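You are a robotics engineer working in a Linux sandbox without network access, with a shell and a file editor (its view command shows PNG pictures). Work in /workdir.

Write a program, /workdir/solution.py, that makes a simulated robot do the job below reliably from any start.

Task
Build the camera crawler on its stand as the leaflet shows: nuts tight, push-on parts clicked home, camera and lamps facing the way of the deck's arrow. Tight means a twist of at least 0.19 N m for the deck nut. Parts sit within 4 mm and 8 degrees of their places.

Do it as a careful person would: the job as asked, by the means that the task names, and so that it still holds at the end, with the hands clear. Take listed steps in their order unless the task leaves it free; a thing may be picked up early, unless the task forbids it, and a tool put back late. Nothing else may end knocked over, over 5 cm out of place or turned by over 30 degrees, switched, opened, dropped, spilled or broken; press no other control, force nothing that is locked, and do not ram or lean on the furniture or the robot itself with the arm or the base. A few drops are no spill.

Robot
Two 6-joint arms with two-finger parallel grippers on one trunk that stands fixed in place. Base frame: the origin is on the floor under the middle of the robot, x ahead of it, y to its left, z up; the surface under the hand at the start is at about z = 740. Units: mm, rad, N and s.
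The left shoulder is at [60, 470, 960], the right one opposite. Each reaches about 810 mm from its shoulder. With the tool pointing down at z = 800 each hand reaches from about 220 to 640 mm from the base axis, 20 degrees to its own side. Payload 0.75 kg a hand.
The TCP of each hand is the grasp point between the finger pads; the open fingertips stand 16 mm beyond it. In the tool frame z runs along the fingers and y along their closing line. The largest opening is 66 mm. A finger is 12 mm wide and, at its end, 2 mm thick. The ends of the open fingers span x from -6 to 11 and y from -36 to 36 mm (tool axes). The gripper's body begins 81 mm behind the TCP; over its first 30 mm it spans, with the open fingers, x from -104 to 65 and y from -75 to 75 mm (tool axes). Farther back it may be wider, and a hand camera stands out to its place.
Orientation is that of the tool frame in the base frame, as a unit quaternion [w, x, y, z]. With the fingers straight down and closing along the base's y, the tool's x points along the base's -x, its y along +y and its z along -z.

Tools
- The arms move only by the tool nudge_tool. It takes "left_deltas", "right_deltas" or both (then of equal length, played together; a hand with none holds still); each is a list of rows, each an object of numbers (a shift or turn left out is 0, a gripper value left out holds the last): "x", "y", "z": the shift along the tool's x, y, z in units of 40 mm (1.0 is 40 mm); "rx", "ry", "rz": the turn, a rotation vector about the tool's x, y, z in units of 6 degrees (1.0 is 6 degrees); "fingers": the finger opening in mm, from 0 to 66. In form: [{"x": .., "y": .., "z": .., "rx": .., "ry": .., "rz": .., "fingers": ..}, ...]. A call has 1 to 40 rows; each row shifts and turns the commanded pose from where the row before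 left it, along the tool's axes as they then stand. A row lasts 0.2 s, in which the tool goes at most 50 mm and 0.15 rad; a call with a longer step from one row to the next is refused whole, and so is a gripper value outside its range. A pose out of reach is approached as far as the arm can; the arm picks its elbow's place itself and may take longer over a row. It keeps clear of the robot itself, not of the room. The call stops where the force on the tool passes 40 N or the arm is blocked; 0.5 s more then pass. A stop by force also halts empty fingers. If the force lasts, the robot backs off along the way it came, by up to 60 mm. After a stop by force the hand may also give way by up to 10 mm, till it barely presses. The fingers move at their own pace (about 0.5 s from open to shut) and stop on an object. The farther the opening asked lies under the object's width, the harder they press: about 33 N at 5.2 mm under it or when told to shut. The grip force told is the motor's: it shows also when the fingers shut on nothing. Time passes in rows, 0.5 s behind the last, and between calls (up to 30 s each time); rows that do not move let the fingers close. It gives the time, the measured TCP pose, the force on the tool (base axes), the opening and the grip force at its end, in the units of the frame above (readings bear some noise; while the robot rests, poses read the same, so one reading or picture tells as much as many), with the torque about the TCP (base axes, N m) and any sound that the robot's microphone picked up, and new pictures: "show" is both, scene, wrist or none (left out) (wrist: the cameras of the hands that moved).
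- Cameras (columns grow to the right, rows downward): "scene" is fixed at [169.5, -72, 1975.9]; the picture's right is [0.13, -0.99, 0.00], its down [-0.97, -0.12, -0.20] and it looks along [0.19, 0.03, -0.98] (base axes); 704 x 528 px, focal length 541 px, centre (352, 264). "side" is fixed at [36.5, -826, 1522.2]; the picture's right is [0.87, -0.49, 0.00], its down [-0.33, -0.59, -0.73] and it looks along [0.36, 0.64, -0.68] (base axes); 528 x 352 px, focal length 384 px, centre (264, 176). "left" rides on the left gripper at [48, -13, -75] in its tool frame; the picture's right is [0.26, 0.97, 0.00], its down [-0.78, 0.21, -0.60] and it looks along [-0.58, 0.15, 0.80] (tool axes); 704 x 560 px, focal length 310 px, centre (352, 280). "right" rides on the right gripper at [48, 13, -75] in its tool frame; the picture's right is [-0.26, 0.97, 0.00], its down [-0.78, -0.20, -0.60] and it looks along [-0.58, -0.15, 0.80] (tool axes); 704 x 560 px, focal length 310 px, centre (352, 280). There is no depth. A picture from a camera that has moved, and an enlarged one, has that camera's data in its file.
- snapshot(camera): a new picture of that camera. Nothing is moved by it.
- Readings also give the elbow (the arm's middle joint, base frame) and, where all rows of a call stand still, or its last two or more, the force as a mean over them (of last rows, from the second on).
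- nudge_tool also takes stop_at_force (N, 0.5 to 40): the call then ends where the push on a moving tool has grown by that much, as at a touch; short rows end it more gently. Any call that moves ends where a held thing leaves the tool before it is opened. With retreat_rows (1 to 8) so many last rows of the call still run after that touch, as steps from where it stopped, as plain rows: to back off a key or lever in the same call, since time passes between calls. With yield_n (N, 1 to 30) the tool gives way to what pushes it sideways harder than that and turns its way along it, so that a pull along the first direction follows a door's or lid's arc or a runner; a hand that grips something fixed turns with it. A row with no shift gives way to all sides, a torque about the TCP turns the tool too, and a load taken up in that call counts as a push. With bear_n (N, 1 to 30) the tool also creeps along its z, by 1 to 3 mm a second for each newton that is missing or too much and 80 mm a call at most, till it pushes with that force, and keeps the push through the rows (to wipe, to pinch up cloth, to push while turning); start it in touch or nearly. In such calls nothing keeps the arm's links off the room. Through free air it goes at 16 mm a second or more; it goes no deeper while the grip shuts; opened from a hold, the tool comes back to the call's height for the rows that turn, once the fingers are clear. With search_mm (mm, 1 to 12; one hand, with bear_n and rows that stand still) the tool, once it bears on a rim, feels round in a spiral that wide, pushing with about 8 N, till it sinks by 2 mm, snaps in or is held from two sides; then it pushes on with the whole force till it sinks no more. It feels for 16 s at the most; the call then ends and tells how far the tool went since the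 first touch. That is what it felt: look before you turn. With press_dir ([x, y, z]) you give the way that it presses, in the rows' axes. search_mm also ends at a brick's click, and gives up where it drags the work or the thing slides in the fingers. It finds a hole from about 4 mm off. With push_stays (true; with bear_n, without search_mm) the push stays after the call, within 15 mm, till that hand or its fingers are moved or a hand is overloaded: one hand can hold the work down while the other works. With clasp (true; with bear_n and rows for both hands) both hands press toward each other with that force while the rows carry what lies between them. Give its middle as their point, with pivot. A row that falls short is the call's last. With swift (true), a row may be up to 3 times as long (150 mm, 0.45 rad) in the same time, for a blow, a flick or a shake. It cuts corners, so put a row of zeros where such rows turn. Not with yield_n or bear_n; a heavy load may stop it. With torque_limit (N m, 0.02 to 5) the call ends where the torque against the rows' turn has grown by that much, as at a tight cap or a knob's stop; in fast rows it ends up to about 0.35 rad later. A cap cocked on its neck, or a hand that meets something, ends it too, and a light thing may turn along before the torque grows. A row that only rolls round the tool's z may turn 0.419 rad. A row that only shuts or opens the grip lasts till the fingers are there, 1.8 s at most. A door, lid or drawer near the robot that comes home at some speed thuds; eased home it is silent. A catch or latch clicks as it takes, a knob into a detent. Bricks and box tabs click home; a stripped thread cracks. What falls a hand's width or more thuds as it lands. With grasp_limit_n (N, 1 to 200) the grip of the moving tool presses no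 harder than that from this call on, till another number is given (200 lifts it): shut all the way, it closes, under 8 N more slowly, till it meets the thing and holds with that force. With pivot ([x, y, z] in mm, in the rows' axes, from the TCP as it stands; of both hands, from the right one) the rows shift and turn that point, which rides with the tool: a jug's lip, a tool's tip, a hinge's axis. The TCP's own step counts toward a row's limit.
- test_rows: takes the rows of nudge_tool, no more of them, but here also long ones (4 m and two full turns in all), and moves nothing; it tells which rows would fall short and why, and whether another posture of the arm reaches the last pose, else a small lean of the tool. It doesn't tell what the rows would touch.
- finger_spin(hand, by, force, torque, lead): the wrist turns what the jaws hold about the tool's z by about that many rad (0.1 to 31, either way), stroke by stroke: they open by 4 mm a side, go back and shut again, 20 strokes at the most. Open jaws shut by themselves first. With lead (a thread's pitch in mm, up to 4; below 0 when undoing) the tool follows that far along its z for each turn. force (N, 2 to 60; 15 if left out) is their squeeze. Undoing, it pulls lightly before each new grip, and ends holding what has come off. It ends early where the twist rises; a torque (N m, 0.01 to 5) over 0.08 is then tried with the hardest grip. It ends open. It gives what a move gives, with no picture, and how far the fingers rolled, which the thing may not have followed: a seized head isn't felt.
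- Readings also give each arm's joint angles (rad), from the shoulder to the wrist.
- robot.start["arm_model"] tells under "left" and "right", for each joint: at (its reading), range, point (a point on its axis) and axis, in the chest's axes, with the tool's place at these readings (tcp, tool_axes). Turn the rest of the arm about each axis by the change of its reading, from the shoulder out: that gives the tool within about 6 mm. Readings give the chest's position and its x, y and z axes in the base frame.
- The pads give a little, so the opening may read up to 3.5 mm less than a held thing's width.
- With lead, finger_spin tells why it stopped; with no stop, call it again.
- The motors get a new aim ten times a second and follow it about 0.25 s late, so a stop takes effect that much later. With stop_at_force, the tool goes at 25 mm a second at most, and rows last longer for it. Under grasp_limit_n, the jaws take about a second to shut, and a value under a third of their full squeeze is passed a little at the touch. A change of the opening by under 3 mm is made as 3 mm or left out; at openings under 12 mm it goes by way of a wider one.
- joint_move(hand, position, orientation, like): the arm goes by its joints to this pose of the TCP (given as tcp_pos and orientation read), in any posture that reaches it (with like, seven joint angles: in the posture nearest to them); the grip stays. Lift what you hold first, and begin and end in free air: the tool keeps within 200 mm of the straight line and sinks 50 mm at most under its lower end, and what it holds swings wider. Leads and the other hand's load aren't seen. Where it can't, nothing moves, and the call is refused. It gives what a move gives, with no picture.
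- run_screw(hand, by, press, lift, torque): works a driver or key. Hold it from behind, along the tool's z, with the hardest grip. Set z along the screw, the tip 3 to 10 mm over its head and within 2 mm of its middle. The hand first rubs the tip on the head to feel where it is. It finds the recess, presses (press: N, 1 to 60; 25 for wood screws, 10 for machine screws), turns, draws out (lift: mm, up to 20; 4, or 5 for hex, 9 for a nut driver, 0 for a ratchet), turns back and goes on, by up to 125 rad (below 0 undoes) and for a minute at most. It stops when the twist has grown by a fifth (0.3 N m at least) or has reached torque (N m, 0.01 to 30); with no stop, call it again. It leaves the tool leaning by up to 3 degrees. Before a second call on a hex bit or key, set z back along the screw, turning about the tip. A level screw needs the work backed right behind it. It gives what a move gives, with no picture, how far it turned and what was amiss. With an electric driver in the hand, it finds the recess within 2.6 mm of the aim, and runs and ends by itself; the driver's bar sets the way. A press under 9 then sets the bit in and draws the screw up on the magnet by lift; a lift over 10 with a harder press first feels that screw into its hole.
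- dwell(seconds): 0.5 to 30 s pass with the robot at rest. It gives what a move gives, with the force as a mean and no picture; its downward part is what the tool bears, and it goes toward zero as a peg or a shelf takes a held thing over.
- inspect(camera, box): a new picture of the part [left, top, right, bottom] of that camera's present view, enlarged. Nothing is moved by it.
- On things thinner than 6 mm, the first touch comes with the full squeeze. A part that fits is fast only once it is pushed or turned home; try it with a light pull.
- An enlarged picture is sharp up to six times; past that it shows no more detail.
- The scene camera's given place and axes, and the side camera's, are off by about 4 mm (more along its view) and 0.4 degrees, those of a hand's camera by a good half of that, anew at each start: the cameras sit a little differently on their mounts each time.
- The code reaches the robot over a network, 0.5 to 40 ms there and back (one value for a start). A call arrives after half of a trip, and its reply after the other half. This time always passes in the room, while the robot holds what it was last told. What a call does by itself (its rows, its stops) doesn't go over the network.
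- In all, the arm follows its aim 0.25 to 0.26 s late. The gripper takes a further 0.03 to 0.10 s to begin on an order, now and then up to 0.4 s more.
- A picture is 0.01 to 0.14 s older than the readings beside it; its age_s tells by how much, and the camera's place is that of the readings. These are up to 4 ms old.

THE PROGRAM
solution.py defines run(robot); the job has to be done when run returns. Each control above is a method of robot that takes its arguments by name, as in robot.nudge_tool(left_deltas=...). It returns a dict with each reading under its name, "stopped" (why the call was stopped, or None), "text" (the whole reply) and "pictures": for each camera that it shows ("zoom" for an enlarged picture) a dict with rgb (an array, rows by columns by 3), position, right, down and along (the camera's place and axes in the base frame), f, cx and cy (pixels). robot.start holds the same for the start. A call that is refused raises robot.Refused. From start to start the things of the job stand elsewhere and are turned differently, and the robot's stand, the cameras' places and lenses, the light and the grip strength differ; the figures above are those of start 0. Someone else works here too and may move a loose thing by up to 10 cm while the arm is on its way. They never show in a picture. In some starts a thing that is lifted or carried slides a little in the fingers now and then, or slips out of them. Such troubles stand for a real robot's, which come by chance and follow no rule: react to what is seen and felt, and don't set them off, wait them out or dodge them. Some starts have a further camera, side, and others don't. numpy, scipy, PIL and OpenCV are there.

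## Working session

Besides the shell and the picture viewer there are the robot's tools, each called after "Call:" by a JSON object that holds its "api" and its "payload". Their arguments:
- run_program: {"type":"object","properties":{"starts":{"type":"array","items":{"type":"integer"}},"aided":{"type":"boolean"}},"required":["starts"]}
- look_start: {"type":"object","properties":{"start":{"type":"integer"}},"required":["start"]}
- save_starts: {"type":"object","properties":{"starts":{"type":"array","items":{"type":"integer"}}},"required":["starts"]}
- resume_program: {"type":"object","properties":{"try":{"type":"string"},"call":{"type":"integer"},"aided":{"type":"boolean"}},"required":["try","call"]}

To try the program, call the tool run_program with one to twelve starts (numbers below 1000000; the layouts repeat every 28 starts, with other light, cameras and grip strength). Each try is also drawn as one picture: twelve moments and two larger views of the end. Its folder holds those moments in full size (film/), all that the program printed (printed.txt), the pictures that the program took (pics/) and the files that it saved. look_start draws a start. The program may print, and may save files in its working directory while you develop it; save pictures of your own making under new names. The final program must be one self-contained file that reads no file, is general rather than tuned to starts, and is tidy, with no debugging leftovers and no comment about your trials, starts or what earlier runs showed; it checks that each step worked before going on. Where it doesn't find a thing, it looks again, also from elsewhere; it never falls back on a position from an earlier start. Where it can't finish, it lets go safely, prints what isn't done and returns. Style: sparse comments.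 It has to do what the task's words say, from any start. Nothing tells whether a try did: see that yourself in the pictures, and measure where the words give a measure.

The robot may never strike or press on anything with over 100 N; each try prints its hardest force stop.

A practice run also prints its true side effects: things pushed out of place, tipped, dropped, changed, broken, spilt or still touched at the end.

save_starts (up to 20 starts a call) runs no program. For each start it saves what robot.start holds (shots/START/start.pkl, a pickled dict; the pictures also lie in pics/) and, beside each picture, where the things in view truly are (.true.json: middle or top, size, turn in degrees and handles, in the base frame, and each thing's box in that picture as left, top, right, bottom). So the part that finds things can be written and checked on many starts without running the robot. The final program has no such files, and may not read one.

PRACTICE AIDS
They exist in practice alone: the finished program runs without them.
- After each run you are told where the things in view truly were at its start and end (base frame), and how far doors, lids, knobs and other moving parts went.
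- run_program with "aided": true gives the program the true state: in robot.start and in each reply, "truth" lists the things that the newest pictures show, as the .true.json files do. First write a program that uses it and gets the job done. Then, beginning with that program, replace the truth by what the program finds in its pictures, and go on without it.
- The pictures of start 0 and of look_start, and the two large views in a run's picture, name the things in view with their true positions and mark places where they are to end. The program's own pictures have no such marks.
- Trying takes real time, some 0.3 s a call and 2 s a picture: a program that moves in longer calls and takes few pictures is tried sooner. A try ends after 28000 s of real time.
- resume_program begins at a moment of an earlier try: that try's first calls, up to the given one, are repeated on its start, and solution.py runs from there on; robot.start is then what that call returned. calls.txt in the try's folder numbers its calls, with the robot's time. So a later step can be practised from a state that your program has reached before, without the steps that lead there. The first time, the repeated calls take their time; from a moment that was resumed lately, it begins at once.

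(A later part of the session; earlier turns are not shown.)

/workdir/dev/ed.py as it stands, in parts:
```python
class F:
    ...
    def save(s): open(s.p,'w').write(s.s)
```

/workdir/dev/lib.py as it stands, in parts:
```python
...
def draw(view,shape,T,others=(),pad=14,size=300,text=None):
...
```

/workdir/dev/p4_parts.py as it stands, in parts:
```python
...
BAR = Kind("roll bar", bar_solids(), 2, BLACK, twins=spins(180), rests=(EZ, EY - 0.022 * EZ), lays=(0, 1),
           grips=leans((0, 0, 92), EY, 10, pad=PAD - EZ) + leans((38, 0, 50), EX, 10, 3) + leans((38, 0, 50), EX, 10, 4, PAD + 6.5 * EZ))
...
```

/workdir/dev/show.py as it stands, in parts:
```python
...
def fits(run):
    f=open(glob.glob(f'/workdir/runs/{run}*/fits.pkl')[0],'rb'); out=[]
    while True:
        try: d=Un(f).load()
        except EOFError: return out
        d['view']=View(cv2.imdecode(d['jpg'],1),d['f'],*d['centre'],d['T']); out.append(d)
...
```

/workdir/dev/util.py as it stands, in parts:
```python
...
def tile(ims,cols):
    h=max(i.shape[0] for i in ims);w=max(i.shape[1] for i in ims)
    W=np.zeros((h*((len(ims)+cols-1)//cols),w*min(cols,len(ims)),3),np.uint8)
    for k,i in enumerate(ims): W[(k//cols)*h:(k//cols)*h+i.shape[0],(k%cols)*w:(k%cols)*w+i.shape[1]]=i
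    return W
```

```bash
cd /workdir/dev; cat p4_parts.py | sed -n '1,184p' | cut -c1-220
```

```text
# ---------------------------------------------------------------- the kit

BOTH = (-1, 1)
PAD = np.array([3.6, 0.0, 9.0])
TIP = np.array([3.6, 0.0, 16.5])


def pin(x, y, zs, radius, tip):
    return [rod((x, y, zs[0]), (x, y, zs[1] - 1.5), radius, METAL, False), peg(x, y, (zs[1] - 0.9, zs[1]), tip, METAL)]


def bevelled(x, y, z, bevel, paint):
    return hull([(i * (x - b), j * (y - b), k * (z - bevel + b)) for i, j, k in itertools.product(BOTH, repeat=3)
                 for b in (0, bevel)], paint)


def stand_solids():
    solids = [box((-85, 85), (-48, 48), (0, 12), MOSS, 2), box((-55, 55), (-36, 36), (12, 46), MOSS)]
    for i, j in itertools.product(BOTH, BOTH):
        levels = ((46, 55, 28.8), (52.4, 55, 28.8), (56, 53.5, 31))
        solids.append(hull([(i * x, j * y, z) for z, end, face in levels for x in (34, end) for y in (face, 36)], MOSS))
    return solids


def chassis_solids():
    solids, wall = [box((-35.7, 35.7), (-18.2, 18.2), (0, 14), SLATE)], (0, 26)
    for i in BOTH:
        solids += [box((-35.7, 35.7), (i * 18.2, i * 28), wall, SLATE), box((i * 35.7, i * 56), (-28, 28), wall, SLATE),
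                   box((i * 56, i * 60.4), (-49.5, 49.5), wall, SLATE), box((i * 95.6, i * 100), (-49.5, 49.5), wall, SLATE),
                   box((i * 60.4, i * 95.6), (-4.4, 4.4), wall, SLATE), box((i * 100, i * 125), (-26, 26), (0, 10), SLATE),
                   peg(i * 50, 0, (26, 43.8), 7.4, METAL), *pin(i * 50, 0, (43.8, 61.3), 3, 1.9)]
        for j in BOTH:
            side = (j * 45.6, j * 49.5)
            solids += [box((i * 60.4, i * 95.6), (j * 4.4, j * 45.6), (0, 10), SLATE),
                       box((i * 60.4, i * 73.4), side, wall, SLATE), box((i * 82.6, i * 95.6), side, wall, SLATE),
                       box((i * 73.4, i * 82.6), side, (0, 17.2), SLATE), *pin(i * 113, j * 16, (10, 25.5), 2.9, 2)]
    return solids


def deck_solids():
    solids = [box((-100, 100), (-48, 48), (0, 4), ORANGE), *walls(0, 0, (9.4, 9.4), 5.9, (4, 22), ORANGE),
              *walls(-83, 0, (12.4, 20.4), 2.4, (4, 10), ORANGE),
              hull([(x, y, z) for x, y in ((72, 9.4), (72, -9.4), (97.3, 0)) for z in (3, 4.1)], WHITE)]
    for i in BOTH:
        solids += [peg(i * 50, 0, (3.5, 4.05), 3.7, BLACK), *pin(-86, i * 38, (4, 15.4), 2.4, 1.2),
                   *pin(38, i * 40, (4, 15.1), 2.9, 1.5), *pin(-38, i * 40, (4, 15.1), 2.9, 1.5),
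                   hull([(82 + a * h, i * 30 + b * h, z) for h, z in ((3.7, 4), (3.7, 13.7), (2.6, 15))
                         for a in BOTH for b in BOTH], BLACK)]
    return solids


def bar_solids():
    half = [(38, 0, 14)] + [(21 + 17 * np.cos(a), 0, 75 + 17 * np.sin(a)) for a in np.linspace(0, np.pi / 2, 4)]
    path = half + [(-x, y, z) for x, y, z in half[::-1]]
    return [peg(i * 38, 0, (0, 14), 6.9, BLACK) for i in BOTH] + [rod(a, b, 5, METAL, False) for a, b in zip(path, path[1:])]


def rack_solids():
    return [box((-168, 168), (-134.5, 134.5), (0, 9), WOOD), *walls(132, -88, (9.5, 9.5), 9, (9, 24), WOOD),
            *(box((x, x + 40), (-22, 118), (9, 31), WOOD) for x in (30, 120)),
            *(box((x - 3.6, x + 3.6), (-3.6, 3.6), (9, 19), WOOD) for x in (-62, -128)),
            *(peg(x, y, (9, 20), 2, WOOD) for x, y in ((-62, 108.5), (-62, 58.5), *itertools.product((-15.5, 60.5), (-68, -114))))]


def leans(centre, axis, width, cost=0.0, pad=PAD, most=180):
    """Tool poses that pinch at centre along axis, up to most degrees from above, each with its width and its cost."""
    R = np.c_[np.cross(axis, np.roll(axis, 1)), axis, np.roll(axis, 1)]
    poses = [frame(centre, R) @ turn(EY, degrees) @ turn(EZ, roll) @ shift(*-pad)
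             for degrees in range(0, 360, 15) for roll in (0, 180)]
    return [(T, width, cost) for T in poses if angle(T[:3, 2], -EZ) < most + 1]


def spins(step):
    return [turn(EZ, degrees) for degrees in range(0, 360, step)]


class Kind:
    """A kind of thing. It looks the same in its twin poses and can lie with each of its rests pointing up;
    lays are the rests that it may be put down in."""

    def __init__(self, name, solids, count=1, key=None, twins=spins(360), rests=(EZ,), lays=(0,), grips=(), pitch=2.0):
        self.name, self.count, self.key, self.twins = name, count, key, np.array(twins)
        self.shape = Shape(solids, pitch)
        self.rests = [self.resting(unit(up)) for up in rests]
        self.lays = [self.rests[i] for i in lays]
        self.grips, self.widths, self.grip_costs = (np.array([grip[i] for grip in grips]) for i in range(3))

    def resting(self, up):
        T = frame(R=align(up, EZ) if up[2] > -0.999 else rot(EX * np.pi))
        return shift(*-apply(T, self.shape.middle)[:2], -apply(T, self.shape.skin)[:, 2].min()) @ T

    def twin_near(self, T, guess):
        return min(T @ self.twins, key=lambda S: norm(gap(S, guess) * (1, 1, 1, 50, 50, 50)))


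def propped(x, z, degrees):
    return np.array([x, np.tan(degrees * DEG), z])


SIX_WAYS = (EZ, EY, -EY, EX, -EX, -EZ)
LEAFLET = Kind("leaflet", [hull([(x + t, y, z) for x, z in ((0, 3), (149, 260)) for y in (-210, 210) for t in (0, 3)], WHITE)],
               key=WHITE, pitch=6)
RACK = Kind("parts rack", rack_solids(), key=WOOD, pitch=4)
BOARD = Kind("board", [box((-167, 167), (-128, 128), (0, 9), WOOD),
                       *(box((x - 5, x + 5), (-106, -22), (9, 18), WOOD) for x in (-8, 132))], key=WOOD, pitch=4)
STAND = Kind("stand", stand_solids(), key=MOSS, twins=spins(180),
             grips=[g for j in BOTH for z, cost in ((54.4, 0), (56, 0.5))
                    for g in leans((44, j * 32.4, z), EY, 7.2, cost, most=45) + leans((44.5, j * 32.4, z), EX, 21, cost + 1, most=45)])
CHASSIS = Kind("chassis", chassis_solids(), key=SLATE, twins=spins(180), grips=leans((0, 0, 14), EY, 56))
DECK = Kind("deck", deck_solids(), key=ORANGE, grips=leans((0, 0, 15), EY, 30.6) + leans((0, 0, 15), EX, 30.6))
WHEEL = Kind("wheel unit", [box((-17, 17), (-20, 20), (-13.5, 15.2), METAL), box((-12.2, 12.2), (-16.8, 1.9), (14.6, 15.4), BLACK),
                            rod((0, 29.4, 0), (0, 51.3, 0), 37, BLACK), rod((0, 29.2, 0), (0, 52.2, 0), 22, YELLOW),
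                            rod((0, 20, 0), (0, 29.4, 0), 2, METAL)], 4, BLACK,
             rests=(propped(0, 1, 25.6), EZ, propped(1, 0, 22.5), propped(-1, 0, 22.5), propped(0, -1, 23.8), -EY, EY), lays=(0, 2, 3, 5),
             grips=leans((0, 2, 10), EX, 34, most=60) + leans((0, 0, 12.5), EX, 34, 0.4, most=45) + leans((0, -2, 0), EX, 34, 0.3)
             + leans((0, -2, 1), EZ, 29.5, 0.3)
             + [(turn(EY, a) @ T, *rest) for a in range(0, 360, 30) for T, *rest in leans((0, 41, 31), EY, 24, 3, most=15)])
BATTERY = Kind("battery", [bevelled(35, 17.5, 13.5, 1.5, BLUE)], key=BLUE, twins=spins(180),
               rests=(EZ, EY, -EZ, EX), lays=(0, 1, 3),
               grips=leans((0, 0, 8.5), EY, 35, most=60) + leans((0, 0, 0), EY, 35, 0.3) + leans((0, 0, 0), EZ, 27, 0.3)
               + leans((22, 0, 0), EY, 35, 1))
RECEIVER = Kind("receiver", [bevelled(12, 20, 12, 1.4, GREEN)], key=GREEN, twins=spins(180),
                rests=(EZ, EX, -EZ, EY), lays=(0, 1),
                grips=leans((0, 0, 4), EY, 40, most=75) + leans((0, 0, 2), EX, 24) + leans((0, 0, 0), EY, 40, 0.3))
BUMPER = Kind("bumper", [box((-11, 11), (-45, 45), (0, 20), RED, 1.5), *(peg(0, j * 16, (-0.05, 20.05), 3.6, BLACK) for j in BOTH)],
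              2, RED, twins=spins(180) + [shift(z=20) @ turn(axis, 180) for axis in (EX, EY)], rests=(EZ, EX, EY), lays=(0, 1, 2),
              grips=leans((0, 0, 21.5), EX, 22, most=45) + leans((0, 0, 11), EX, 22) + leans((0, 0, 10), EZ, 20)
              + leans((0, 34, 10), EZ, 20, 1) + leans((0, 34, 10), EX, 22, 1))
CAMERA = Kind("mast camera", [box((-9, 9), (-9, 9), (0, 46), BLACK), box((-26, 22), (-20, 20), (46, 82), WHITE, 3.5),
                              rod((22, 0, 64), (34, 0, 64), 13, BLACK)], key=BLACK, rests=SIX_WAYS, lays=(1, 2, 3, 5),
              grips=leans((0, 0, 64), EY, 40) + leans((4, 0, 64), EX, 60, 0.7) + leans((-18, 0, 64), EZ, 36, 1)
              + [g for axis in (EX, EY) for g in leans((0, 0, 32), axis, 18, 1.5) + leans((0, 0, 18), axis, 18, 2.5)])
LAMP = Kind("lamp", [*walls(0, 0, (4.5, 4.5), 4.5, (0, 12), YELLOW), box((-13.7, 13.7), (-11.7, 11.7), (12, 36), YELLOW, 2),
                     rod((13, 0, 24), (14.7, 0, 24), 9, METAL)], 2, YELLOW, rests=SIX_WAYS, lays=(0, 1, 2, 3),
            grips=leans((0, 0, 24), EY, 24) + leans((0.5, 0, 24), EX, 29) + leans((0, 0, 18), EZ, 36, 1.5))
NUT = Kind("deck nut", [peg(0, 0, (0, 10.5), 9, METAL), peg(0, 0, (10.5, 25), 12.25, METAL), peg(0, 0, (-0.05, 25.05), 3.3, BLACK)],
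           2, twins=spins(15), rests=(EZ, EX, -EZ), lays=(0, 1),
           grips=leans((0, 0, 18), EY, 24.6, pad=PAD * EZ) + leans((0, 0, 26), EY, 24.6, 1.5, most=45)
           + leans((0, 0, 23.5), EY, 24.6, 3, PAD + 5 * EZ, 60), pitch=1.5)
ANTENNA = Kind("antenna", [peg(0, 0, (0, 28), 6.5, BLACK), peg(0, 0, (28, 87.3), 3.4, BLACK)], 2, BLACK, twins=spins(15),
               rests=(EZ, EX), lays=(0, 1), grips=leans((0, 0, 20), EY, 13) + leans((0, 0, 20), EY, 13, 4, PAD + 6 * EZ))
BAR = Kind("roll bar", bar_solids(), 2, BLACK, twins=spins(180), rests=(EZ, EY - 0.022 * EZ), lays=(0, 1),
           grips=leans((0, 0, 92), EY, 10, pad=PAD - EZ) + leans((38, 0, 50), EX, 10, 3) + leans((38, 0, 50), EX, 10, 4, PAD + 6.5 * EZ))
FIXTURES = (LEAFLET, RACK, BOARD)
KINDS = (*FIXTURES, STAND, DECK, CHASSIS, BATTERY, RECEIVER, BUMPER, WHEEL, LAMP, CAMERA, BAR, ANTENNA, NUT)
RACK_PLACES = {WHEEL: [shift(x, y, 47) @ turn(EZ, 90) for x in (50, 140) for y in (5.5, 93.5)],
               BAR: [shift(22.5, y, 9) for y in (-68, -114)],
               ANTENNA: [shift(-62, y, 9) for y in (108.5, 58.5)]}


def tips(centre, opening, *axes):
    """Tool poses with the fingertips, so far apart along one of the axes, on a part's top."""
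    return opening, np.array([T for axis in axes for T, *_ in leans(centre, axis, opening, pad=TIP, most=45)])


PRESSES = {CHASSIS: tips((0, 0, 26), 44, EY), WHEEL: tips((0, 2, 15.2), 18, EX, EY), BATTERY: tips((0, 0, 13.5), 20, EX, EY),
           BUMPER: tips((0, 0, 20), 50, EY), DECK: tips((0, 0, 4), 56, EX, EY), NUT: tips((0, 0, 25), 13, EY),
           RECEIVER: tips((0, 0, 12), 12, EX, EY), CAMERA: tips((0, 0, 82), 14, EX, EY), LAMP: tips((0, 0, 36), 5, EX, EY),
           ANTENNA: tips((0, 0, 88.8), 0, EY), BAR: tips((0, 0, 97), 26, EX)}


def mark(normal, level, inside, beside, lookalikes):
    """A label, lens or hole on one face: points in it and beside it, and the poses that only it tells apart."""
    u, v = np.roll(normal, 1), np.roll(normal, 2)
    return Mark(normal, *(np.array([normal * level + a * u + b * v for a, b in p]) for p in (inside, beside)), lookalikes)


def grid(us, vs):
    return list(itertools.product(us, vs))


Mark = namedtuple("Mark", "normal inside beside lookalikes")
MARKS = {
    WHEEL: mark(EZ, 15.3, grid((-7, 0, 7), (-12, -7, -2)), grid((-8, 0, 8), (7, 11, 15)), [turn(EY, a) for a in (90, 180, 270)]),
    LAMP: mark(EX, 14.5, grid((-4, 0, 4), (20, 24, 28)), grid((-9.3, 9.3), (14.7, 33.3)), spins(90)[1:]),
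    BUMPER: mark(EZ, 20, grid((-1, 1), (-17, -15, 15, 17)), grid((-3, 3), (-28, 0, 28)),
                 [shift(z=10) @ turn(EY, 90) @ shift(z=-10)]),
    BATTERY: mark(EZ, 13.5, grid(range(-24, 25, 2), (-1.5, 0, 1.5)), grid(range(-24, 25, 8), (-9, 9)), [turn(EX, 180)]),
    RECEIVER: mark(EZ, 12, grid((-1.5, 0, 1.5), range(-13, 14)), grid((-7.5, 7.5), range(-12, 13, 6)),
                   [turn(EY, a) for a in (90, 180, 270)]),
    NUT: mark(EZ, 25, grid((-1, 1), (-1, 1)), grid((-5, 5), (-5, 5)), []),
}
```

```bash
cd /workdir/dev; cat show.py sh2.py lg.sh tr.sh mk.sh; bash lg.sh 057_start2032 1370 1420 | head -60
```

```text
# show.py run [tags] [from] [to] [size] [cols]: overlay of the logged fits
from lib import *
R=None; src=open('/workdir/dev/dev.py').read(); exec(src[src.index('class Un'):src.index('def trace')])
def fits(run):
    f=open(glob.glob(f'/workdir/runs/{run}*/fits.pkl')[0],'rb'); out=[]
    while True:
        try: d=Un(f).load()
        except EOFError: return out
        d['view']=View(cv2.imdecode(d['jpg'],1),d['f'],*d['centre'],d['T']); out.append(d)
if __name__=='__main__':
    a=sys.argv[1:]+[None]*6; tags=(a[1] or 'all').split(','); lo,hi=int(a[2] or 0),int(a[3] or 99999); size=int(a[4] or 330); ims=[]
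    for d in fits(a[0]):
        if ('all' in tags or d['tag'] in tags) and lo<=d['n']<=hi and d['view'].size[0]>8:
            ims.append(draw(d['view'],d['kind'].shape,d['found'].T,d['others'],pad=40,size=size,text=f"{d['n']} {d['tag']} {d['found'].score:.2f} {d['found'].count:.0f}"))
    print(len(ims)); save(tile(ims[:40],int(a[5] or 1500//size)))
# sh2.py run tags n1,n2-n3 size cols pad
from show import *
a=sys.argv[1:]; ns=set()
for p in a[2].split(','): q=list(map(int,p.split('-'))); ns|=set(range(q[0],q[-1]+1))
size=int(a[3]); ims=[]
for d in fits(a[0]):
    if d['n'] in ns and d['view'].size[0]>8 and (a[1]=='all' or d['tag'] in a[1].split(',')):
        ims.append(draw(d['view'],d['kind'].shape,d['found'].T,d['others'],pad=int(a[5]) if len(a)>5 else 60,size=size,text=f"{d['n']} {d['tag']} {d['found'].score:.2f} {d['found'].count:.0f}"))
print(len(ims)); save(tile(ims[:36],int(a[4])))
#!/bin/bash
# lg.sh run from to [exclude-regex] : compact log
grep -E "^\[" /workdir/runs/$1*/log.txt | awk -v a=$2 -v b=$3 '{n=substr($1,2)+0; if (n>=a && n<=b) print}' | grep -vE "${4:-fit stays|survey|truth|anchor|CHECKP|RELERR}" | sed -E 's/nudge_tool the (right|left) tool went since the first touch//; s/stopped in row [0-9]+ \((right|left) hand\)//; s/ say / /; s/it sank and bears again, or is held from two sides CMD=MEAS/SANK/; s/ +/ /g; s/\[ /[/g; s/ \]/]/g; s/ F \[[^]]*\] w ([0-9.]+) t [0-9]+/ w\1/; s/ fit / /; s/wheel unit/wheel/; s/@.*//' | cut -c1-${5:-130}
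#!/bin/bash
# tr.sh run-dir-prefix : troubles, briefly
for d in /workdir/runs/$1*; do echo "== $(basename $d)"; grep -E "TROUBLE|CHECKPOINT" $d/log.txt | awk '/CHECKPOINT/{n=$3} /TROUBLE/{print $0 " n=" n}' | sed -E "s/TROUBLE (the )?//; s/@ \[.*'([a-z_]+)', '([a-z_]+)'\]/<\1.\2>/; s/; the commanded.*one//; s/stopped in row [0-9]+ \([a-z]+ hand\): //" | cut -c1-110 | tr '\n' ';' | fold -w 2000; echo; done
#!/bin/bash
# mk.sh [try call] [experiment.py] : dev build of solution.py
cd /workdir/dev; (echo 'import os; os.environ["OMP_NUM_THREADS"] = os.environ["OPENBLAS_NUM_THREADS"] = "1"'; cat p[1-9]_*.py dev.py; echo 'cv2.setNumThreads(1)') > ../solution.py
if [ -n "$2" ]; then echo "RESUME = ('$1', $2)" >> ../solution.py; shift 2; fi
if [ -n "$1" ]; then cat $1 >> ../solution.py; fi
python3 -m py_compile ../solution.py
[1373] hover roll bar [-1.3 2.7 15.9 -0.7 0.9 -0.1] w8.60
[1374] down roll bar [-1.4 3.3 10.8 -0.1 0.7 -0.1] w8.60
[1375] down roll bar [-0.7 3.8 10.7 0.2 0.3 0.1] w8.60
[1378] hover roll bar [-2.4 0.6 13.5 0.1 0.1 0.] w8.60
[1379] down roll bar [-1.8 0.6 10.8 0.4 -0.3 0.1] w8.60
[1380] down roll bar [-1.2 1.7 10.7 0.8 -0.7 -0.1] w8.60
[1384] hover roll bar [-2.1 -1.6 15.6 0.3 -0.7 0.1] w8.60
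[1385] down roll bar [-2. -2.3 9.5 -0.1 -0.5 -0.2] w8.60
[1386] down roll bar [-4.1 -2.9 6.1 -0.4 0.1 -0.] w8.60
[1387] down roll bar [-2.9 -3.7 0.2 -0.8 0.1 -0.] w8.60
[1388] held roll bar 0.53 52 [0.2 -0.8 0.1 0.4 -0. 0.1] at [405.2 -120.5 834.2] 
[1388] seen roll bar [-3.2 -4.5 0.1 -1.1 0.2 -0.1] w8.60
[1392] held roll bar 0.57 52 [-0.3 -2.1 0.2 1.3 -1.6 -0.3] at [408.8 -117.7 900.1] 
[1393] base deck 0.66 141 [-0.1 0.3 -0.1 -0. -0. -0.] at [414.7 -75.8 829.7] 
[1398] held roll bar 0.54 53 [-0.9 -1.1 -0.6 0.7 -0.9 -0.1] at [407.7 -117.2 853.9] 
[1399] base deck 0.56 33 [0.4 -0.5 -0.2 -0. -0. -0.2] at [415.1 -76.3 829.6] 
[1402] hover roll bar [1.5 0.2 15.3 0.1 -0.3 0.1] w8.60
[1403] down roll bar [1.3 1.8 12.2 0.5 -0.6 0.1] w8.60
[1404] down roll bar [0.7 1.1 12.1 0.3 -0.5 0.1] w8.60
[1408] hover roll bar [0.5 0. 13.6 0.2 -0.5 0.1] w8.60
[1409] down roll bar [-0.5 1.2 11.3 0.6 -0.9 0.] w8.60
[1410] down roll bar [0.2 2.6 10.9 0.9 -0.9 0.2] w8.60
[1414] hover roll bar [1.6 -2.1 15.6 -0.3 -0. 0.] w8.60
[1415] down roll bar [2.6 0.1 11.3 -0.1 -0. -0.] w8.60
[1416] down roll bar [2.5 1.6 11.1 0.3 0. 0.1] w8.60
[1420] hover roll bar [-0. 1.7 15.9 0.4 0.3 0.] w8.60
```

```bash
cd /workdir/dev; cat t53.py; python3 t53.py 057 2>&1 | tail -30; python3 t53.py 053 2>&1 | tail -14
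```

```text
import re,glob,sys,numpy as np
def v(l): return np.array(re.search(r'\[([^]]*)\]',l[l.index(']')+1:]).group(1).split(),float)
res={}
for d in sorted(glob.glob('/workdir/runs/'+sys.argv[1]+'_start*')):
    cur=None
    for l in open(d+'/log.txt'):
        m=re.search(r'say (hover|down|felt|seen) ([a-z ]+) \[',l)
        if not m: continue
        w,k=m.groups(); x=v(l)
        if w=='hover': cur=dict(n=0,felt=False,first=None)
        elif cur is None: continue
        elif w=='down': cur['n']+=1; cur['last']=x; cur['first']=x if cur['first'] is None else cur['first']
        elif w=='felt': cur['felt']=True
        else:
            res.setdefault(k,[]).append(f"{np.hypot(*cur['first'][:2]):.1f}{'F' if cur['felt'] else 'd%d'%cur['n']}>{x[2]:.0f}"+(f"(!{np.hypot(*x[:2]):.0f})" if np.hypot(*x[:2])>4 else '')+(f"(t{np.hypot(*x[3:5]):.0f})" if np.hypot(*x[3:5])>6 else '')); cur=None
for k,r in res.items(): print(k,len(r),' '.join(r))
chassis 7 0.8d2>1 0.6d3>0 1.0d3>0 0.9d3>3 0.9d4>1 1.1d2>1 1.0d2>4
wheel unit 28 1.7d4>8 0.8d4>7 1.2d4>2 1.2d6>1 0.9d5>2 0.8d5>1 0.7d5>4 0.3d5>0 2.3F>-1(!11) 0.7d5>1 0.1d7>-1 0.1d5>9 0.7d6>2 2.1d5>2 2.9F>16 0.5d5>7 1.3d5>2 0.6F>12 0.6d5>1 2.1F>7(!6) 2.3d4>5 1.4d6>-3 1.3d6>6 1.9d4>2 0.4d4>11 0.5d6>1 0.8d7>1 1.3d5>-0
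battery 7 1.0d5>1 0.4d3>2 0.1d3>2 0.5d3>1 0.4d5>1 1.6d3>8 0.4d4>1
bumper 12 0.1d2>9 0.4d2>9 0.6d2>10 2.2d2>12 0.5d2>10 0.2d1>12 0.5d2>10 0.6d2>12 1.5d2>11 1.2d1>11 1.4d2>11 2.1d2>11
deck 6 0.9d4>4 0.5d5>0 1.4d5>1 0.8d4>6 1.0d5>1 1.0d2>12
deck nut 13 0.8d3>6 1.7d4>6 0.4d3>6 0.6d3>6 0.8d4>6 0.6d3>5 1.1d3>5 1.6d3>5 0.6d3>6 0.7d3>6 1.7d4>6 3.3d2>12 3.7d4>8
receiver 6 1.0F>2 0.1F>3 1.8F>2 0.6F>1 0.8F>1 1.4F>4(t11)
mast camera 6 0.9d4>1 1.7d4>10 0.4d5>4 1.2d4>7 0.8d4>6 0.4d4>9
lamp 19 0.6d3>1 0.2d4>2 0.4d4>0 0.8d3>4 1.2d4>0 0.4d3>2 0.7d2>3 1.6d4>1 1.2d4>2 3.5F>12(!7) 0.3d2>4(!6)(t9) 0.3d4>3 0.5F>14(!7)(t7) 1.2F>11 3.6F>12(!5) 1.8F>5(t7) 0.4d3>-1 1.5d3>-0 0.9d3>1
antenna 10 1.6d4>0 1.3F>3(t13) 1.0d3>2 0.5d3>1 1.5F>0 0.9d4>4 0.2d3>2 0.7d3>2 0.4d3>1 0.5d3>1
roll bar 13 0.4d3>1 3.1d2>1 0.4d3>1 0.6d3>0 0.6d2>2 2.2d3>1 3.0d3>0(!6) 2.4d4>2(!9) 3.5d4>3(!17)(t8) 2.1d3>6(!7)(t7) 2.6d3>-0 0.4d3>1 1.9d3>2
chassis 7 0.9d3>2 1.0d3>1 0.9d4>1 1.1d3>0 0.6d3>1 0.9d2>1 0.3d3>0
wheel unit 31 0.6d5>3 2.0d7>2 1.3d5>1 0.8d4>11 0.9F>0 2.7d5>2 0.8d6>1 0.6d7>1 1.2d4>9 0.3d6>1 1.3d5>1 1.7d5>2 5.4F>17(!6)(t6) 2.1d5>2 2.1d5>2 1.3F>1 2.3d3>9 1.5F>13(!8)(t12) 1.4d3>9(t8) 0.8d5>0 0.6d5>7 1.4F>-2 1.1d8>-0 2.4d5>7 0.4d2>11 0.6d4>9 1.1d4>1 1.0d2>11 1.6d5>2 0.9d5>-0 0.3d6>1
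battery 7 0.7d4>2 1.3d5>1 0.2d3>0 0.1d4>1 0.1d3>0 0.5d3>1 0.2d3>1
bumper 17 0.6d2>10 1.9d2>17 0.6d2>12 0.2d3>10 0.8d2>10 4.0d2>16 0.6d2>11 1.2d2>11 0.6d2>10 3.6d2>16 1.5d2>12 0.6d2>11 0.5d2>10 0.2d2>11 0.8d2>10 1.5d3>9 0.7d2>11
deck 7 0.3d5>2 1.0d4>0 1.0d5>1 0.6d4>1 0.3d5>1 0.5d3>1 0.3d5>0
deck nut 15 2.6d4>6 0.4d3>6 0.3d4>6 1.0d3>7 0.1d3>6 1.3d4>6 1.6d3>6 0.3d3>5 1.2d3>6 3.9d2>5(!7)(t12) 1.2d3>6 1.7d3>6 0.4d4>5 0.6d4>5 1.5d3>6
receiver 9 3.5F>-0 0.7F>2 0.9F>1 0.4F>1 1.7F>3 0.8F>2(!4) 0.4F>2(t8) 0.5d2>2 0.2d2>2
mast camera 6 0.9d3>2 1.0d5>2 1.1d5>2 0.1d5>2 0.9d5>1 0.8d5>1
lamp 13 0.1d3>2 0.8d3>1 0.4d3>2 0.3d3>4 1.6d4>1 1.7F>12(!4) 2.9F>2 1.4d3>2 0.6d2>2 0.4d3>2 2.7F>0 0.6d3>1 0.4d3>0
antenna 14 0.9d5>3 0.9d3>3 0.4d4>1 0.8d2>6 0.9d4>2 0.4d3>2 0.4d4>1 1.2d4>4 0.3d3>2 3.2F>0(!10) 2.1F>-1(!11) 0.3d4>2 1.0d3>1 0.5d1>2
roll bar 15 0.7d4>1 0.8d3>2 1.4d4>1 0.6d4>0 1.1d4>2 0.8d2>1 0.9d2>1 1.1d2>1 0.2d2>1 0.4d3>2(!7) 0.4d2>1 0.6d3>-0(!5) 1.4d3>0(!5) 2.7d2>-0 3.8d3>-0
```

```bash
cd /workdir/dev; cat p5_arm.py
```

```text
# ---------------------------------------------------------------- the arms

FRICTION = np.array([4.5, 13.5, 6.0, 3.0, 1.8, 5.0]) / 1000
STIFFNESS = np.array([75, 265, 200, 55, 100, 12]) * 1000.0
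SLIP = np.array([1.6, 2.7, 3.0, 1.2, 1.8, 1.6]) / 1000
JOINT_SETS = np.array(list(itertools.product((0, 1), repeat=6)))
WIDEST = 66.0
BLADES = Shape([hull([(x, side * (33 + y), z) for xs, ys, z in (((-1.4, 8.8), (0, 0.8), 16.5), ((-20.4, 18.7), (5.3, 26), -36))
                      for x in xs for y in ys], BLACK) for side in BOTH], 1.0)
BLADES.edges = BLADES.edges[BLADES.edges[:, 2] > -25]


class Trouble(Exception):
    """A step did not go as planned."""


class Missing(Trouble):
    """A thing was looked for everywhere, in vain."""


@lru_cache
def finger_shape(opening):
    """What the fingers hide from their camera."""
    solids, y = [], opening / 2
    for s in BOTH:
        levels = (((-2.4, 9.8), (-0.5, 1.8), 17.5), ((-27, 23), (6, 29), -52))
        solids += [hull([(x, s * (y + t), z) for xs, ts, z in levels for x in xs for t in ts], FINGER),
                   rod((22, s * (y + 5), -48), (22, s * (y + 24), -48), 10.5, FINGER),
                   box((-24, 24), (s * (y + 6), s * (y + 28)), (-82, -52), FINGER)]
    return Shape(solids, 50)


def zoom_box(view, points):
    """The smallest box of the picture's own shape that holds the points, as far as the picture does."""
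    uv = np.clip(view.pixels(points), 0, view.size)
    half = view.size * np.clip((np.ptp(uv, axis=0) / view.size).max(), 1 / 6, 1) / 2
    middle = np.clip((uv.min(0) + uv.max(0)) / 2, half, view.size - half)
    return [float(x) for x in np.r_[middle - half, middle + half]]


class Arm:
    """Moves one arm in true joint angles, which are the readings plus offsets; base is how far it stands off its place."""

    def __init__(self, robot, side):
        self.robot, self.side = robot, side
        self.lens = View.of(robot.start["pictures"][side])
        self.offsets, self.base, self.drift, self.gains = np.zeros(6), np.eye(4), np.zeros(3), np.ones(3)
        self.load = self.hold = self.pick = self.plainness = self.snapped = None
        self.read(robot.start)
        self.mount = self.told_mount = frame((47.63, -12.65 * SIDES[side], -75), self.pose[:3, :3].T @ self.lens.T[:3, :3])
        self.drift = (self.lens.T @ inv(self.mount))[:3, 3] - self.pose[:3, 3]
        self.read(robot.start)
        self.aim = self.joints.copy()
        self.way, self.bias, self.sag = np.zeros((3, 6))
        self.opening, self.adrift = WIDEST, False

    def read(self, reply):
        w, x, y, z = reply[self.side + "_orientation"]
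        told = frame(reply[self.side + "_tcp_pos"] + self.drift, Rotation.from_quat([x, y, z, w]).as_matrix())
        joints = inverse(self.side, told)
        if np.isnan(joints).any():
            joints = np.delete(reply[self.side + "_joint angles"], 2) * np.where([1, 0, 0, 1, 0, 1], -SIDES[self.side], 1)
        self.joints, self.width, self.reply = joints, reply[self.side + "_grip_width"], reply
        self.force = np.array(reply[self.side + "_ft_force"])  #D
        self.snapped = self.snapped or "snap" in reply["text"].partition("heard:")[2].partition("\n")[0]

    @property
    def q(self):
        return self.joints + self.offsets

    @property
    def pose(self):
        return self.forward(self.q)

    @property
    def holding(self):
        return self.width > self.load.kind.widths[self.pick.grip] - 6

    @property
    def swing(self):
        """How far the load is turned in the fingers from the grip that was meant."""
        return norm(rotvec(self.hold @ self.load.kind.grips[self.pick.grip]))

    @property
    def slide(self):
        """How far the load has slid in the fingers from the grip that was meant."""
        return norm(apply(self.hold @ self.load.kind.grips[self.pick.grip], PAD) - PAD)

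    def forward(self, q):
        return self.base @ forward(self.side, q)

    def inverse(self, T):
        return inverse(self.side, inv(self.base) @ T)

    def solve(self, T):
        """Joint angles for the pose, or for one a little nearer where it needs the arm's full stretch."""
        inward = unit(shoulder(self.side) - apply(T, -HAND * EZ))
        for mm in range(25):
            q = self.inverse(frame(mm * inward) @ T)
            if q[2] - self.offsets[2] - ELBOW_BEND > 0.16:
                if abs(q[5] - self.q[5]) > 5 and abs(q[5]) > 3:
                    q[5] -= 2 * np.pi * np.sign(q[5])
                return q
        raise Trouble("a pose is out of reach")

    def rows_to(self, aim):
        aim = np.clip(aim, LOWEST, HIGHEST)
        for n in itertools.count(max(1, int(np.abs(aim - self.aim).max() / 0.14))):
            poses = [forward(self.side, q) for q in np.linspace(self.aim, aim, n + 1)]
            steps = np.array([gap(a, b) for a, b in zip(poses, poses[1:])])
            if np.linalg.norm(steps[:, :3], axis=1).max() < 42 and np.linalg.norm(steps[:, 3:], axis=1).max() < 0.14:
                self.aim = aim
                return [row_between(a, b) for a, b in zip(poses, poses[1:])]

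    def send(self, rows, moving=True, **options):
        while rows:
            self.read(self.robot.nudge_tool(**{self.side + "_deltas": rows[:40]}, **options))
            trace("nudge", self, len(rows), options)  #D
            rows = rows[40:]
            if self.reply["stopped"] or "out of reach" in self.reply["text"] or "search_mm" in options:
                self.aim, self.bias, self.adrift = self.joints + self.sag, self.sag, True
                if not options and moving:
                    raise Trouble(f"the {self.side} arm was stopped: {self.reply['stopped'] or 'out of reach'}")
                break

    def give(self, force, tip):
        """How far the joints give when the tip, a point in the tool's frame, pushes with that force."""
        return jacobian(self.side, self.q).T @ np.r_[force, np.cross(self.pose[:3, :3] @ tip, force)] / STIFFNESS

    def push(self, force, tip):
        ahead = self.give(-force * EZ, tip)
        self.send(self.rows_to(self.joints + self.bias + ahead + np.clip(ahead, -FRICTION, FRICTION)) + [{}] * 4)

    def press(self, most, tip, lowest):
        """Push down ever harder, till something snaps, the force is the most allowed or the tip has sunk to that height."""
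        force, level = 5, apply(self.pose, tip)[2]
        for _ in range(16):
            self.push(force, tip)
            before, level = level, apply(self.pose, tip)[2]
            trace("say", "push", force, level - lowest, self.force, self.width)  #D
            if self.snapped or level < lowest or (force == most and before - level < 1):
                break
            force = min(force + 4 * (before - level < 1.5), most)
        self.follow([self.q], free=False)

    def feel(self, force, search):
        """Feel round for a way down."""
        self.send([{}] * 5, bear_n=force, search_mm=search, press_dir=(-forward(self.side, self.aim)[2, :3]).tolist())

    def roll(self, by, **options):
        """Turn only the last joint; gives the twist against it."""
        self.send(self.rows_to(self.aim + by * np.eye(6)[5]) + [{}] * 3, **options)
        return -float(self.reply[self.side + "_wrist_torque"] @ self.pose[:3, 2])

    def anchor(self):
        """In free air, make the robot's commanded pose the one that is reckoned with here."""
        if self.adrift:
            aim, like = self.joints + self.sag, self.reply[self.side + "_joint angles"]
            T = forward(self.side, aim)
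            x, y, z, w = Rotation.from_matrix(T[:3, :3]).as_quat().tolist()
            before = self.pose  #D
            self.read(self.robot.joint_move(hand=self.side, position=(T[:3, 3] - self.drift).tolist(),
                                            orientation=[w, x, y, z], like=list(like)))
            trace("say", "anchor", mmdeg(gap(before, self.pose)), (self.sag * 1e3).round())  #D
            self.aim, self.bias, self.adrift = aim, self.sag, False

    def follow(self, path, free=True, opening=None):
        """Go through these joint angles, aiming ahead of each joint's friction; then ease off."""
        rows, last = [], self.q
        for q in path:
            way = np.sign(q - last) * (np.abs(q - last) > 1e-4)
            self.way = np.where(way != 0, way, self.way)
            rows += self.rows_to(q - self.offsets + self.bias + way * FRICTION)
            last = q
        rows += [{}, {}] + self.rows_to(q - self.offsets + self.bias)
        if opening is not None and opening != self.opening:
            self.opening = rows[0]["fingers"] = float(opening)
        self.send(rows)
        if free:
            self.bias = (self.bias + self.aim - self.joints) / 2

    def line(self, T, **options):
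        """Go straight to the pose."""
        start = self.pose
        step = gap(start, T)
        n = 1 + int(max(norm(step[:3]) / 25, norm(step[3:]) / 0.1))
        self.follow([self.solve(moved(start, step * (i + 1) / n)) for i in range(n)], **options)

    def miss(self, T):
        step = gap(self.pose, T)
        return max(norm(step[:3]), 60 * norm(step[3:]))

    def trim(self, T, tip=PAD, upward=0.3, free=True):
        """Make a small move toward the pose with only those joints that are worth moving; tells whether any were.
        What counts is the place of the tip, a point in the tool's frame, and its height only by that share."""
        lever = np.eye(6)
        lever[:3, 3:] = -skew(self.pose[:3, :3] @ tip)
        weights = np.array([[1], [1], [upward], [50], [50], [50]]) * lever
        J, miss = weights @ jacobian(self.side, self.q), weights @ gap(self.pose, T)
        steps = np.linalg.pinv(J * JOINT_SETS[:, None], 1e-6) @ miss * JOINT_SETS
        slips = np.linalg.norm(J, axis=0) * SLIP * JOINT_SETS * np.where(steps * self.way > 0, 0.5, 1)
        step = steps[np.argmin(((steps @ J.T - miss) ** 2 + slips ** 2).sum(1))]
        if step.any():
            self.follow([self.q + step / 2, self.q + step], free)
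        return bool(step.any())

    def reach(self, T, within=0.7, tries=4, tip=PAD, upward=0.3):
        """Go straight to the pose and correct what is left."""
        if self.miss(T) > 6:
            self.line(T)
        for _ in range(tries):
            off = (apply(T, tip) - apply(self.pose, tip)) * (1, 1, upward)
            trace("reach", off, gap(self.pose, T))  #D
            if max(norm(off), 40 * norm(gap(self.pose, T)[3:])) < within or not self.trim(T, tip, upward):
                break

    def grip(self, opening):
        self.opening = float(opening)
        self.send([{"fingers": self.opening}], moving=False)

    def camera(self, joints=None):
        return self.forward((self.joints if joints is None else joints) + self.offsets) @ self.mount

    def picture(self, points=None):
        """A view from the hand, enlarged round the points, and the joint readings that go with it."""
        if points is None:
            picture = self.robot.snapshot(camera=self.side)["pictures"][self.side]
        else:
            whole = View(self.lens.rgb, self.lens.f, *self.lens.centre, self.camera())
            picture = self.robot.inspect(camera=self.side, box=zoom_box(whole, points))["pictures"]["zoom"]
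        view = View.of(picture, self.gains)
        joints = inverse(self.side, view.T @ inv(self.told_mount))
        view.joints = self.joints if np.isnan(joints).any() else joints
        view.T = self.camera(view.joints)
        view.hand = view.T @ inv(self.mount)
        view.hidden = [(finger_shape(round(self.width)), view.hand)]
        return view

    def find_fingers(self, views):
        """Set the camera's mount by the open fingers in its views."""
        views = [View(v.rgb, v.f, *v.centre, self.told_mount) for v in views]
        prior = spread(2, 0.25)
        starts = [seek(v, BLADES, np.eye(4), prior, (), 5, depths=(-2.5, 0, 2.5)) for v in views[:3]]
        found = fit(views, BLADES, np.eye(4), prior, spans=(4, 2), start=max(starts, key=lambda f: f.score).T)
        trace("fingers", self.side, found.score, gap(np.eye(4), found.T))  #D
        if found.score > 0.3:
            self.mount = inv(found.T) @ self.told_mount


Sighting = namedtuple("Sighting", "arm view thing seen info")


def sighting(arm, view, thing, found, prior):
    """What a fit tells of the thing's pose before the camera, apart from the prior and with the slop of the arm."""
    back = np.kron(np.eye(2), view.T[:3, :3].T)
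    doubt = np.linalg.inv(found.info - 0.9 * prior) + np.linalg.inv(spread(*((0.5, 0.15) if arm else (1.0, 0.5))))
    return Sighting(arm, view, thing, inv(view.T) @ found.T, np.linalg.cholesky(np.linalg.inv(back @ doubt @ back.T)).T)


def calibrate(arms, sightings, flat):
    """Solve for each arm's joint offsets, camera mount and base, the scene camera's error and the poses of the things seen."""
    things = list(dict.fromkeys(s.thing for s in sightings))
    sizes = np.array([[0.03] * 6, [0.3] * 3 + [0.3 * DEG] * 3, [5, 5, 1.2, 0.007, 0.007, 0.001]] * 2 + [[4, 4, 7, 0.007, 0.007, 0.007]] +
                     [[20, 20, 0.2, 0.001, 0.001, 0.2] if t in flat else [20, 20, 10, 0.2, 0.2, 0.2] for t in things])
    pivots = {arm: frame(shoulder(arm.side)) for arm in arms}

    def unpack(x):
        x = x.reshape(-1, 6) * sizes
        models = {arm: (offsets, moved(shift(z=10), mount) @ shift(z=-10) @ arm.mount, moved(pivots[arm], base) @ inv(pivots[arm]))
                  for arm, (offsets, mount, base) in zip(arms, np.split(x[:6], 2))}
        return models, moved(np.eye(4), x[6]), {t: moved(t.T, step) for t, step in zip(things, x[7:])}

    def misses(x):
        models, scene, poses = unpack(x)
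        eyes = {}
        for s in sightings:
            if s.view not in eyes:
                offsets, mount, base = models.get(s.arm, [None] * 3)
                eyes[s.view] = inv(base @ forward(s.arm.side, s.view.joints + offsets) @ mount if s.arm else s.view.T @ scene)
        now = np.array([eyes[s.view] @ poses[s.thing] for s in sightings])
        turns = Rotation.from_matrix(now[:, :3, :3] @ seen[:, :3, :3].transpose(0, 2, 1)).as_rotvec()
        return np.r_[np.einsum("nij,nj->ni", infos, np.c_[(now - seen)[:, :3, 3], turns]).ravel(), x]

    seen, infos = np.array([s.seen for s in sightings]), np.array([s.info for s in sightings])
    result = least_squares(misses, np.zeros(sizes.size), loss="soft_l1", f_scale=1.5, max_nfev=25, ftol=1e-4)
    models, scene, poses = unpack(result.x)
    trace("calibrate", np.abs(result.fun[:6 * len(sightings)]).reshape(-1, 6).max(1), (result.x.reshape(-1, 6) * sizes)[:7] * 1e3)  #D
    for arm in arms:
        arm.offsets, arm.mount, arm.base = models[arm]
    for thing in things:
        thing.T = poses[thing]
    return scene
```

```bash
cd /workdir/dev; bash lg.sh 057_start2032 1250 1500 "fit stays|survey|truth|anchor|CHECKP|RELERR|hover|down" | head -60; python3 - <<'E'
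from show import *
ds=[d for d in fits('057_start2032') if d['kind'] is BAR and d['tag'] in('held','heldfar')]
print([d['n'] for d in ds])
save(tile([draw(d['view'],d['kind'].shape,d['found'].T,d['others'],pad=60,size=500,text=f"{d['n']} {d['tag']} {d['found'].score:.2f} {d['found'].count:.0f}") for d in ds[-9:]],3))
E
```

```text
[1252] look antenna 0.75 35 [-0.5 -1.2 0. -0.2 0.1 0.] at [412.8 -189.1 749.] 
[1260] pinch 11.60 13 [0.2 0.4 0.8 0.2 0. -0.2]
[1263] held antenna 0.61 31 [-0.7 0.1 1.1 -0.1 0. -0.1] at [416.2 -188.4 803.6] 
[1265] held antenna 0.67 29 [-0. -0. -0.5 0.4 -0.7 -0.5] at [334.5 -20.2 898.7] 
[1266] base deck 0.66 275 [0.4 -0. 0.1 -0. 0. -0.] at [414.8 -76.2 829.9] 
[1270] held antenna 0.62 28 [-0.3 -0.1 -0.4 0.2 -0.4 -0.] at [336.9 -24.7 855.6] 
[1271] base deck 0.57 194 [-0.1 0.1 0.5 -0. -0. 0.] at [414.7 -76.1 830.3] 
[1282] held antenna 0.54 28 [0.3 -0.2 -0.4 0.2 -0.1 0.1] at [336.3 -24.6 836.4] 
[1282] seen antenna [-0.2 0.5 2. -1.1 0.2 -0.2] w11.60
[1283] push 5 6.54 [4. 7.9 9.1] 11.60
[1284] TEXT nudge_tool heard: snap
[1284] push 9 5.32 [6.2 11.4 13.7] 11.60
[1291] look roll bar 0.74 108 [-0.4 -1.1 0. -0. -0.1 0.1] at [501.4 -409.5 749.] 
[1299] pinch 8.60 10 [-0.1 0.1 0.5 -0.2 0.2 0.1]
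[1302] held roll bar 0.75 54 [-1.2 0.8 0.5 -0.4 -0.6 0.1] at [501.3 -409.5 803.1] 
[1304] held roll bar 0.79 54 [-0. -0.1 0.1 0.1 -0.2 0.1] at [408.9 -117. 897.3] 
[1305] base deck 0.68 131 [0.1 -0.1 -0.2 -0. -0. 0.1] at [414.8 -76.2 829.6] 
[1309] held roll bar 0.71 55 [0. 0.1 -0. -0.1 -0.1 0.] at [407.7 -115.9 852.6] 
[1310] base deck 0.66 33 [0.3 -0.1 -0. -0. -0. -0.2] at [415.1 -76.3 829.8] 
[1388] held roll bar 0.53 52 [0.2 -0.8 0.1 0.4 -0. 0.1] at [405.2 -120.5 834.2] 
[1388] seen roll bar [-3.2 -4.5 0.1 -1.1 0.2 -0.1] w8.60
[1392] held roll bar 0.57 52 [-0.3 -2.1 0.2 1.3 -1.6 -0.3] at [408.8 -117.7 900.1] 
[1393] base deck 0.66 141 [-0.1 0.3 -0.1 -0. -0. -0.] at [414.7 -75.8 829.7] 
[1398] held roll bar 0.54 53 [-0.9 -1.1 -0.6 0.7 -0.9 -0.1] at [407.7 -117.2 853.9] 
[1399] base deck 0.56 33 [0.4 -0.5 -0.2 -0. -0. -0.2] at [415.1 -76.3 829.6] 
[1443] held roll bar 0.59 43 [-7.9 0. -1.7 0.1 -5.2 -0.8] at [415.3 -120.3 835.5] 
[1443] seen roll bar [7.1 -4.7 1.5 -1. -5.8 0.5] w8.60
[1447] held roll bar 0.68 45 [0.2 -4.2 -0.2 2.6 -0.9 0.3] at [410.5 -121.7 896.4] 
[1448] base deck 0.57 142 [-0.1 -0.1 -0.3 -0. -0. -0.] at [414.6 -76. 829.5] 
[1451] held roll bar 0.75 41 [-0.5 -2.3 -0.9 1.5 -0.2 0.3] at [408.8 -118.3 853.6] 
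[1452] base deck 0.49 81 [0.2 -0.1 -0.2 -0. -0. 0.] at [414.9 -76. 829.6] 
[1472] held roll bar 0.89 35 [-10.7 -6.1 -3.9 3.9 -7.6 0.6] at [423.8 -123. 836.9] 
[1472] seen roll bar [15.1 -7.1 3. -4.7 -6.5 -0.6] w8.60
[1476] held roll bar 0.88 38 [-1.5 0.2 -0.7 -0. -0.5 -0.2] at [416.4 -123.1 898.3] 
[1477] base deck 0.46 168 [-0.2 0.1 -0.2 -0. -0. -0.] at [414.7 -75.9 829.6] 
[1480] held roll bar 0.81 38 [-0.5 -0.1 -0.8 0.2 -0.4 -0.] at [408.4 -116. 853.9] 
[1481] base deck 0.46 198 [-0.2 -0.2 -0.1 -0. -0. 0.1] at [414.5 -76.1 829.7] 
[1302, 1304, 1309, 1388, 1392, 1398, 1443, 1447, 1451, 1472, 1476, 1480, 1515, 1519, 1525, 1545]
```

View /workdir/pics/m.png

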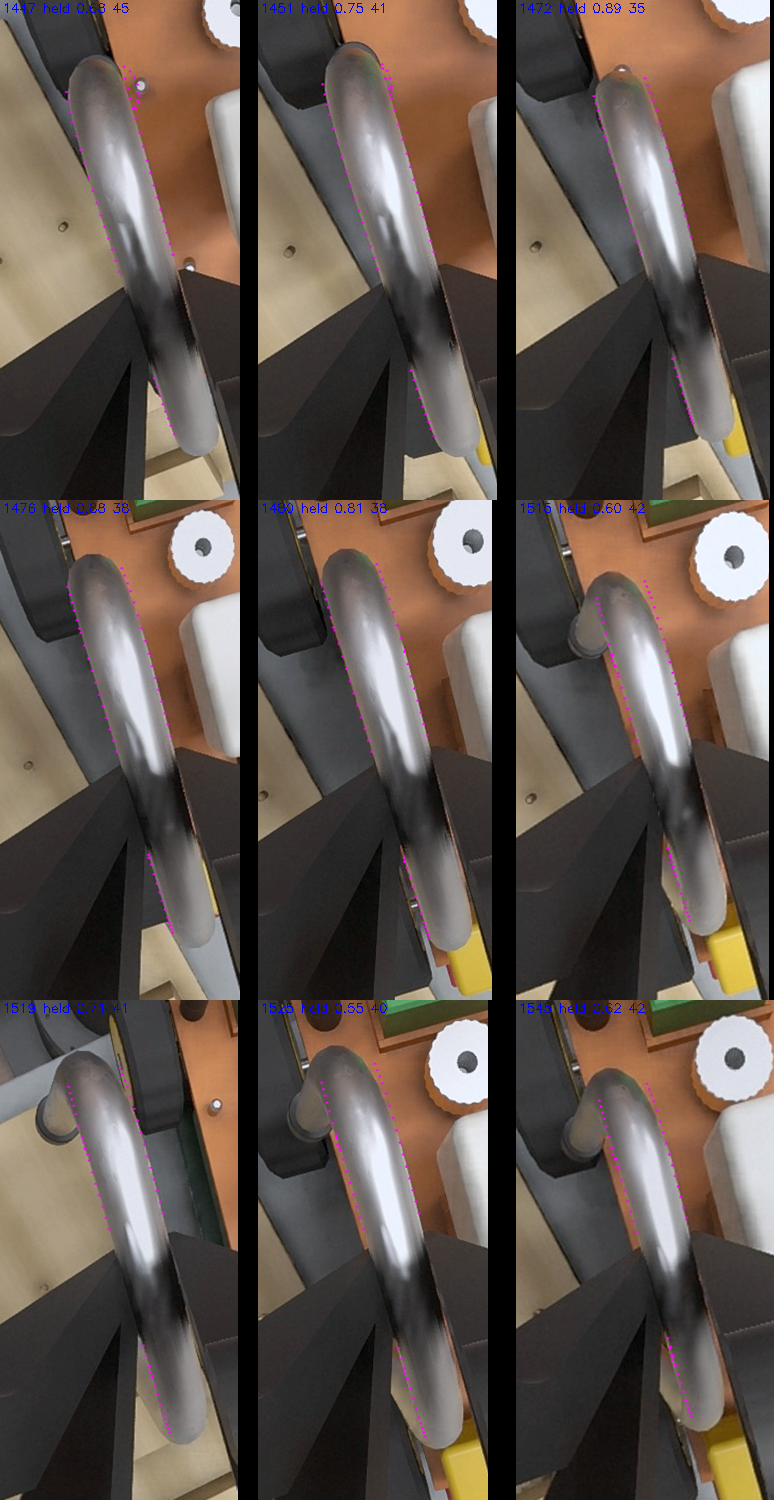

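```bash
cd /workdir/dev; bash lg.sh 057_start2032 1309 1345 "fit stays|survey|truth|anchor|CHECKP|RELERR" | head -30; python3 - <<'E'
from show import *
ims=[]
for run in ('057_start2032','057_start2031','057_start2035'):
    ds=[d for d in fits(run) if d['kind'] is BAR and d['tag'] in('held','heldfar')]
    print(run,[d['n'] for d in ds])
    ims+=[draw(d['view'],d['kind'].shape,d['found'].T,d['others'],pad=40,size=620,text=f"{d['n']} {d['tag']} {d['found'].score:.2f} {d['found'].count:.0f}") for d in ds[1:4]]
save(tile(ims,5))
E
```

```text
[1309] held roll bar 0.71 55 [0. 0.1 -0. -0.1 -0.1 0.] at [407.7 -115.9 852.6] 
[1310] base deck 0.66 33 [0.3 -0.1 -0. -0. -0. -0.2] at [415.1 -76.3 829.8] 
[1313] hover roll bar [0.9 -0.5 15.9 -0.4 0.1 0.] w8.60
[1314] down roll bar [1.9 1.2 11.1 0.1 -0.4 -0.1] w8.60
[1315] down roll bar [2.1 1.9 11.1 0.5 -0.6 -0.] w8.60
[1319] hover roll bar [1.3 -0.3 13.7 0.4 -0.6 -0.] w8.60
[1320] down roll bar [-0.3 1.8 11.1 0.7 -0.4 -0.1] w8.60
[1321] down roll bar [-0.5 0.6 11.1 0.7 -0.5 -0.] w8.60
[1325] hover roll bar [0.2 -1. 13.8 0.7 -0.7 -0.] w8.60
[1326] down roll bar [1.1 0.7 11.1 0.9 -0.7 -0.] w8.60
[1327] down roll bar [1.1 0.6 11.1 0.8 -0.7 -0.] w8.60
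[1331] hover roll bar [-0.1 -0. 14.4 0.1 0.2 0.] w8.60
[1332] down roll bar [3.4 3.3 11.2 0.5 -0.3 0.] w8.60
[1333] down roll bar [3.3 4.2 10.9 0.5 -0.1 0.] w8.60
[1337] hover roll bar [0. 0.5 13.8 -0.1 0.6 0.] w8.60
[1338] down roll bar [-0.1 2.6 11.3 0. 0.8 -0.1] w8.60
[1339] down roll bar [0.8 2.8 11. 0. 0.7 0.] w8.60
[1343] hover roll bar [-0.5 -1.4 15.8 -0.7 0.8 0.2] w8.60
[1344] down roll bar [0.1 0.3 11.1 0.5 -0.2 -0.] w8.60
[1345] down roll bar [0.9 0.5 11. 0.7 -0.4 -0.1] w8.60
057_start2032 [1302, 1304, 1309, 1388, 1392, 1398, 1443, 1447, 1451, 1472, 1476, 1480, 1515, 1519, 1525, 1545]
057_start2031 [1577, 1579, 1584, 1591, 1613, 1615, 1621, 1635]
057_start2035 [1597, 1599, 1605, 1619, 1642, 1644, 1664, 1667, 1673, 1697]
```

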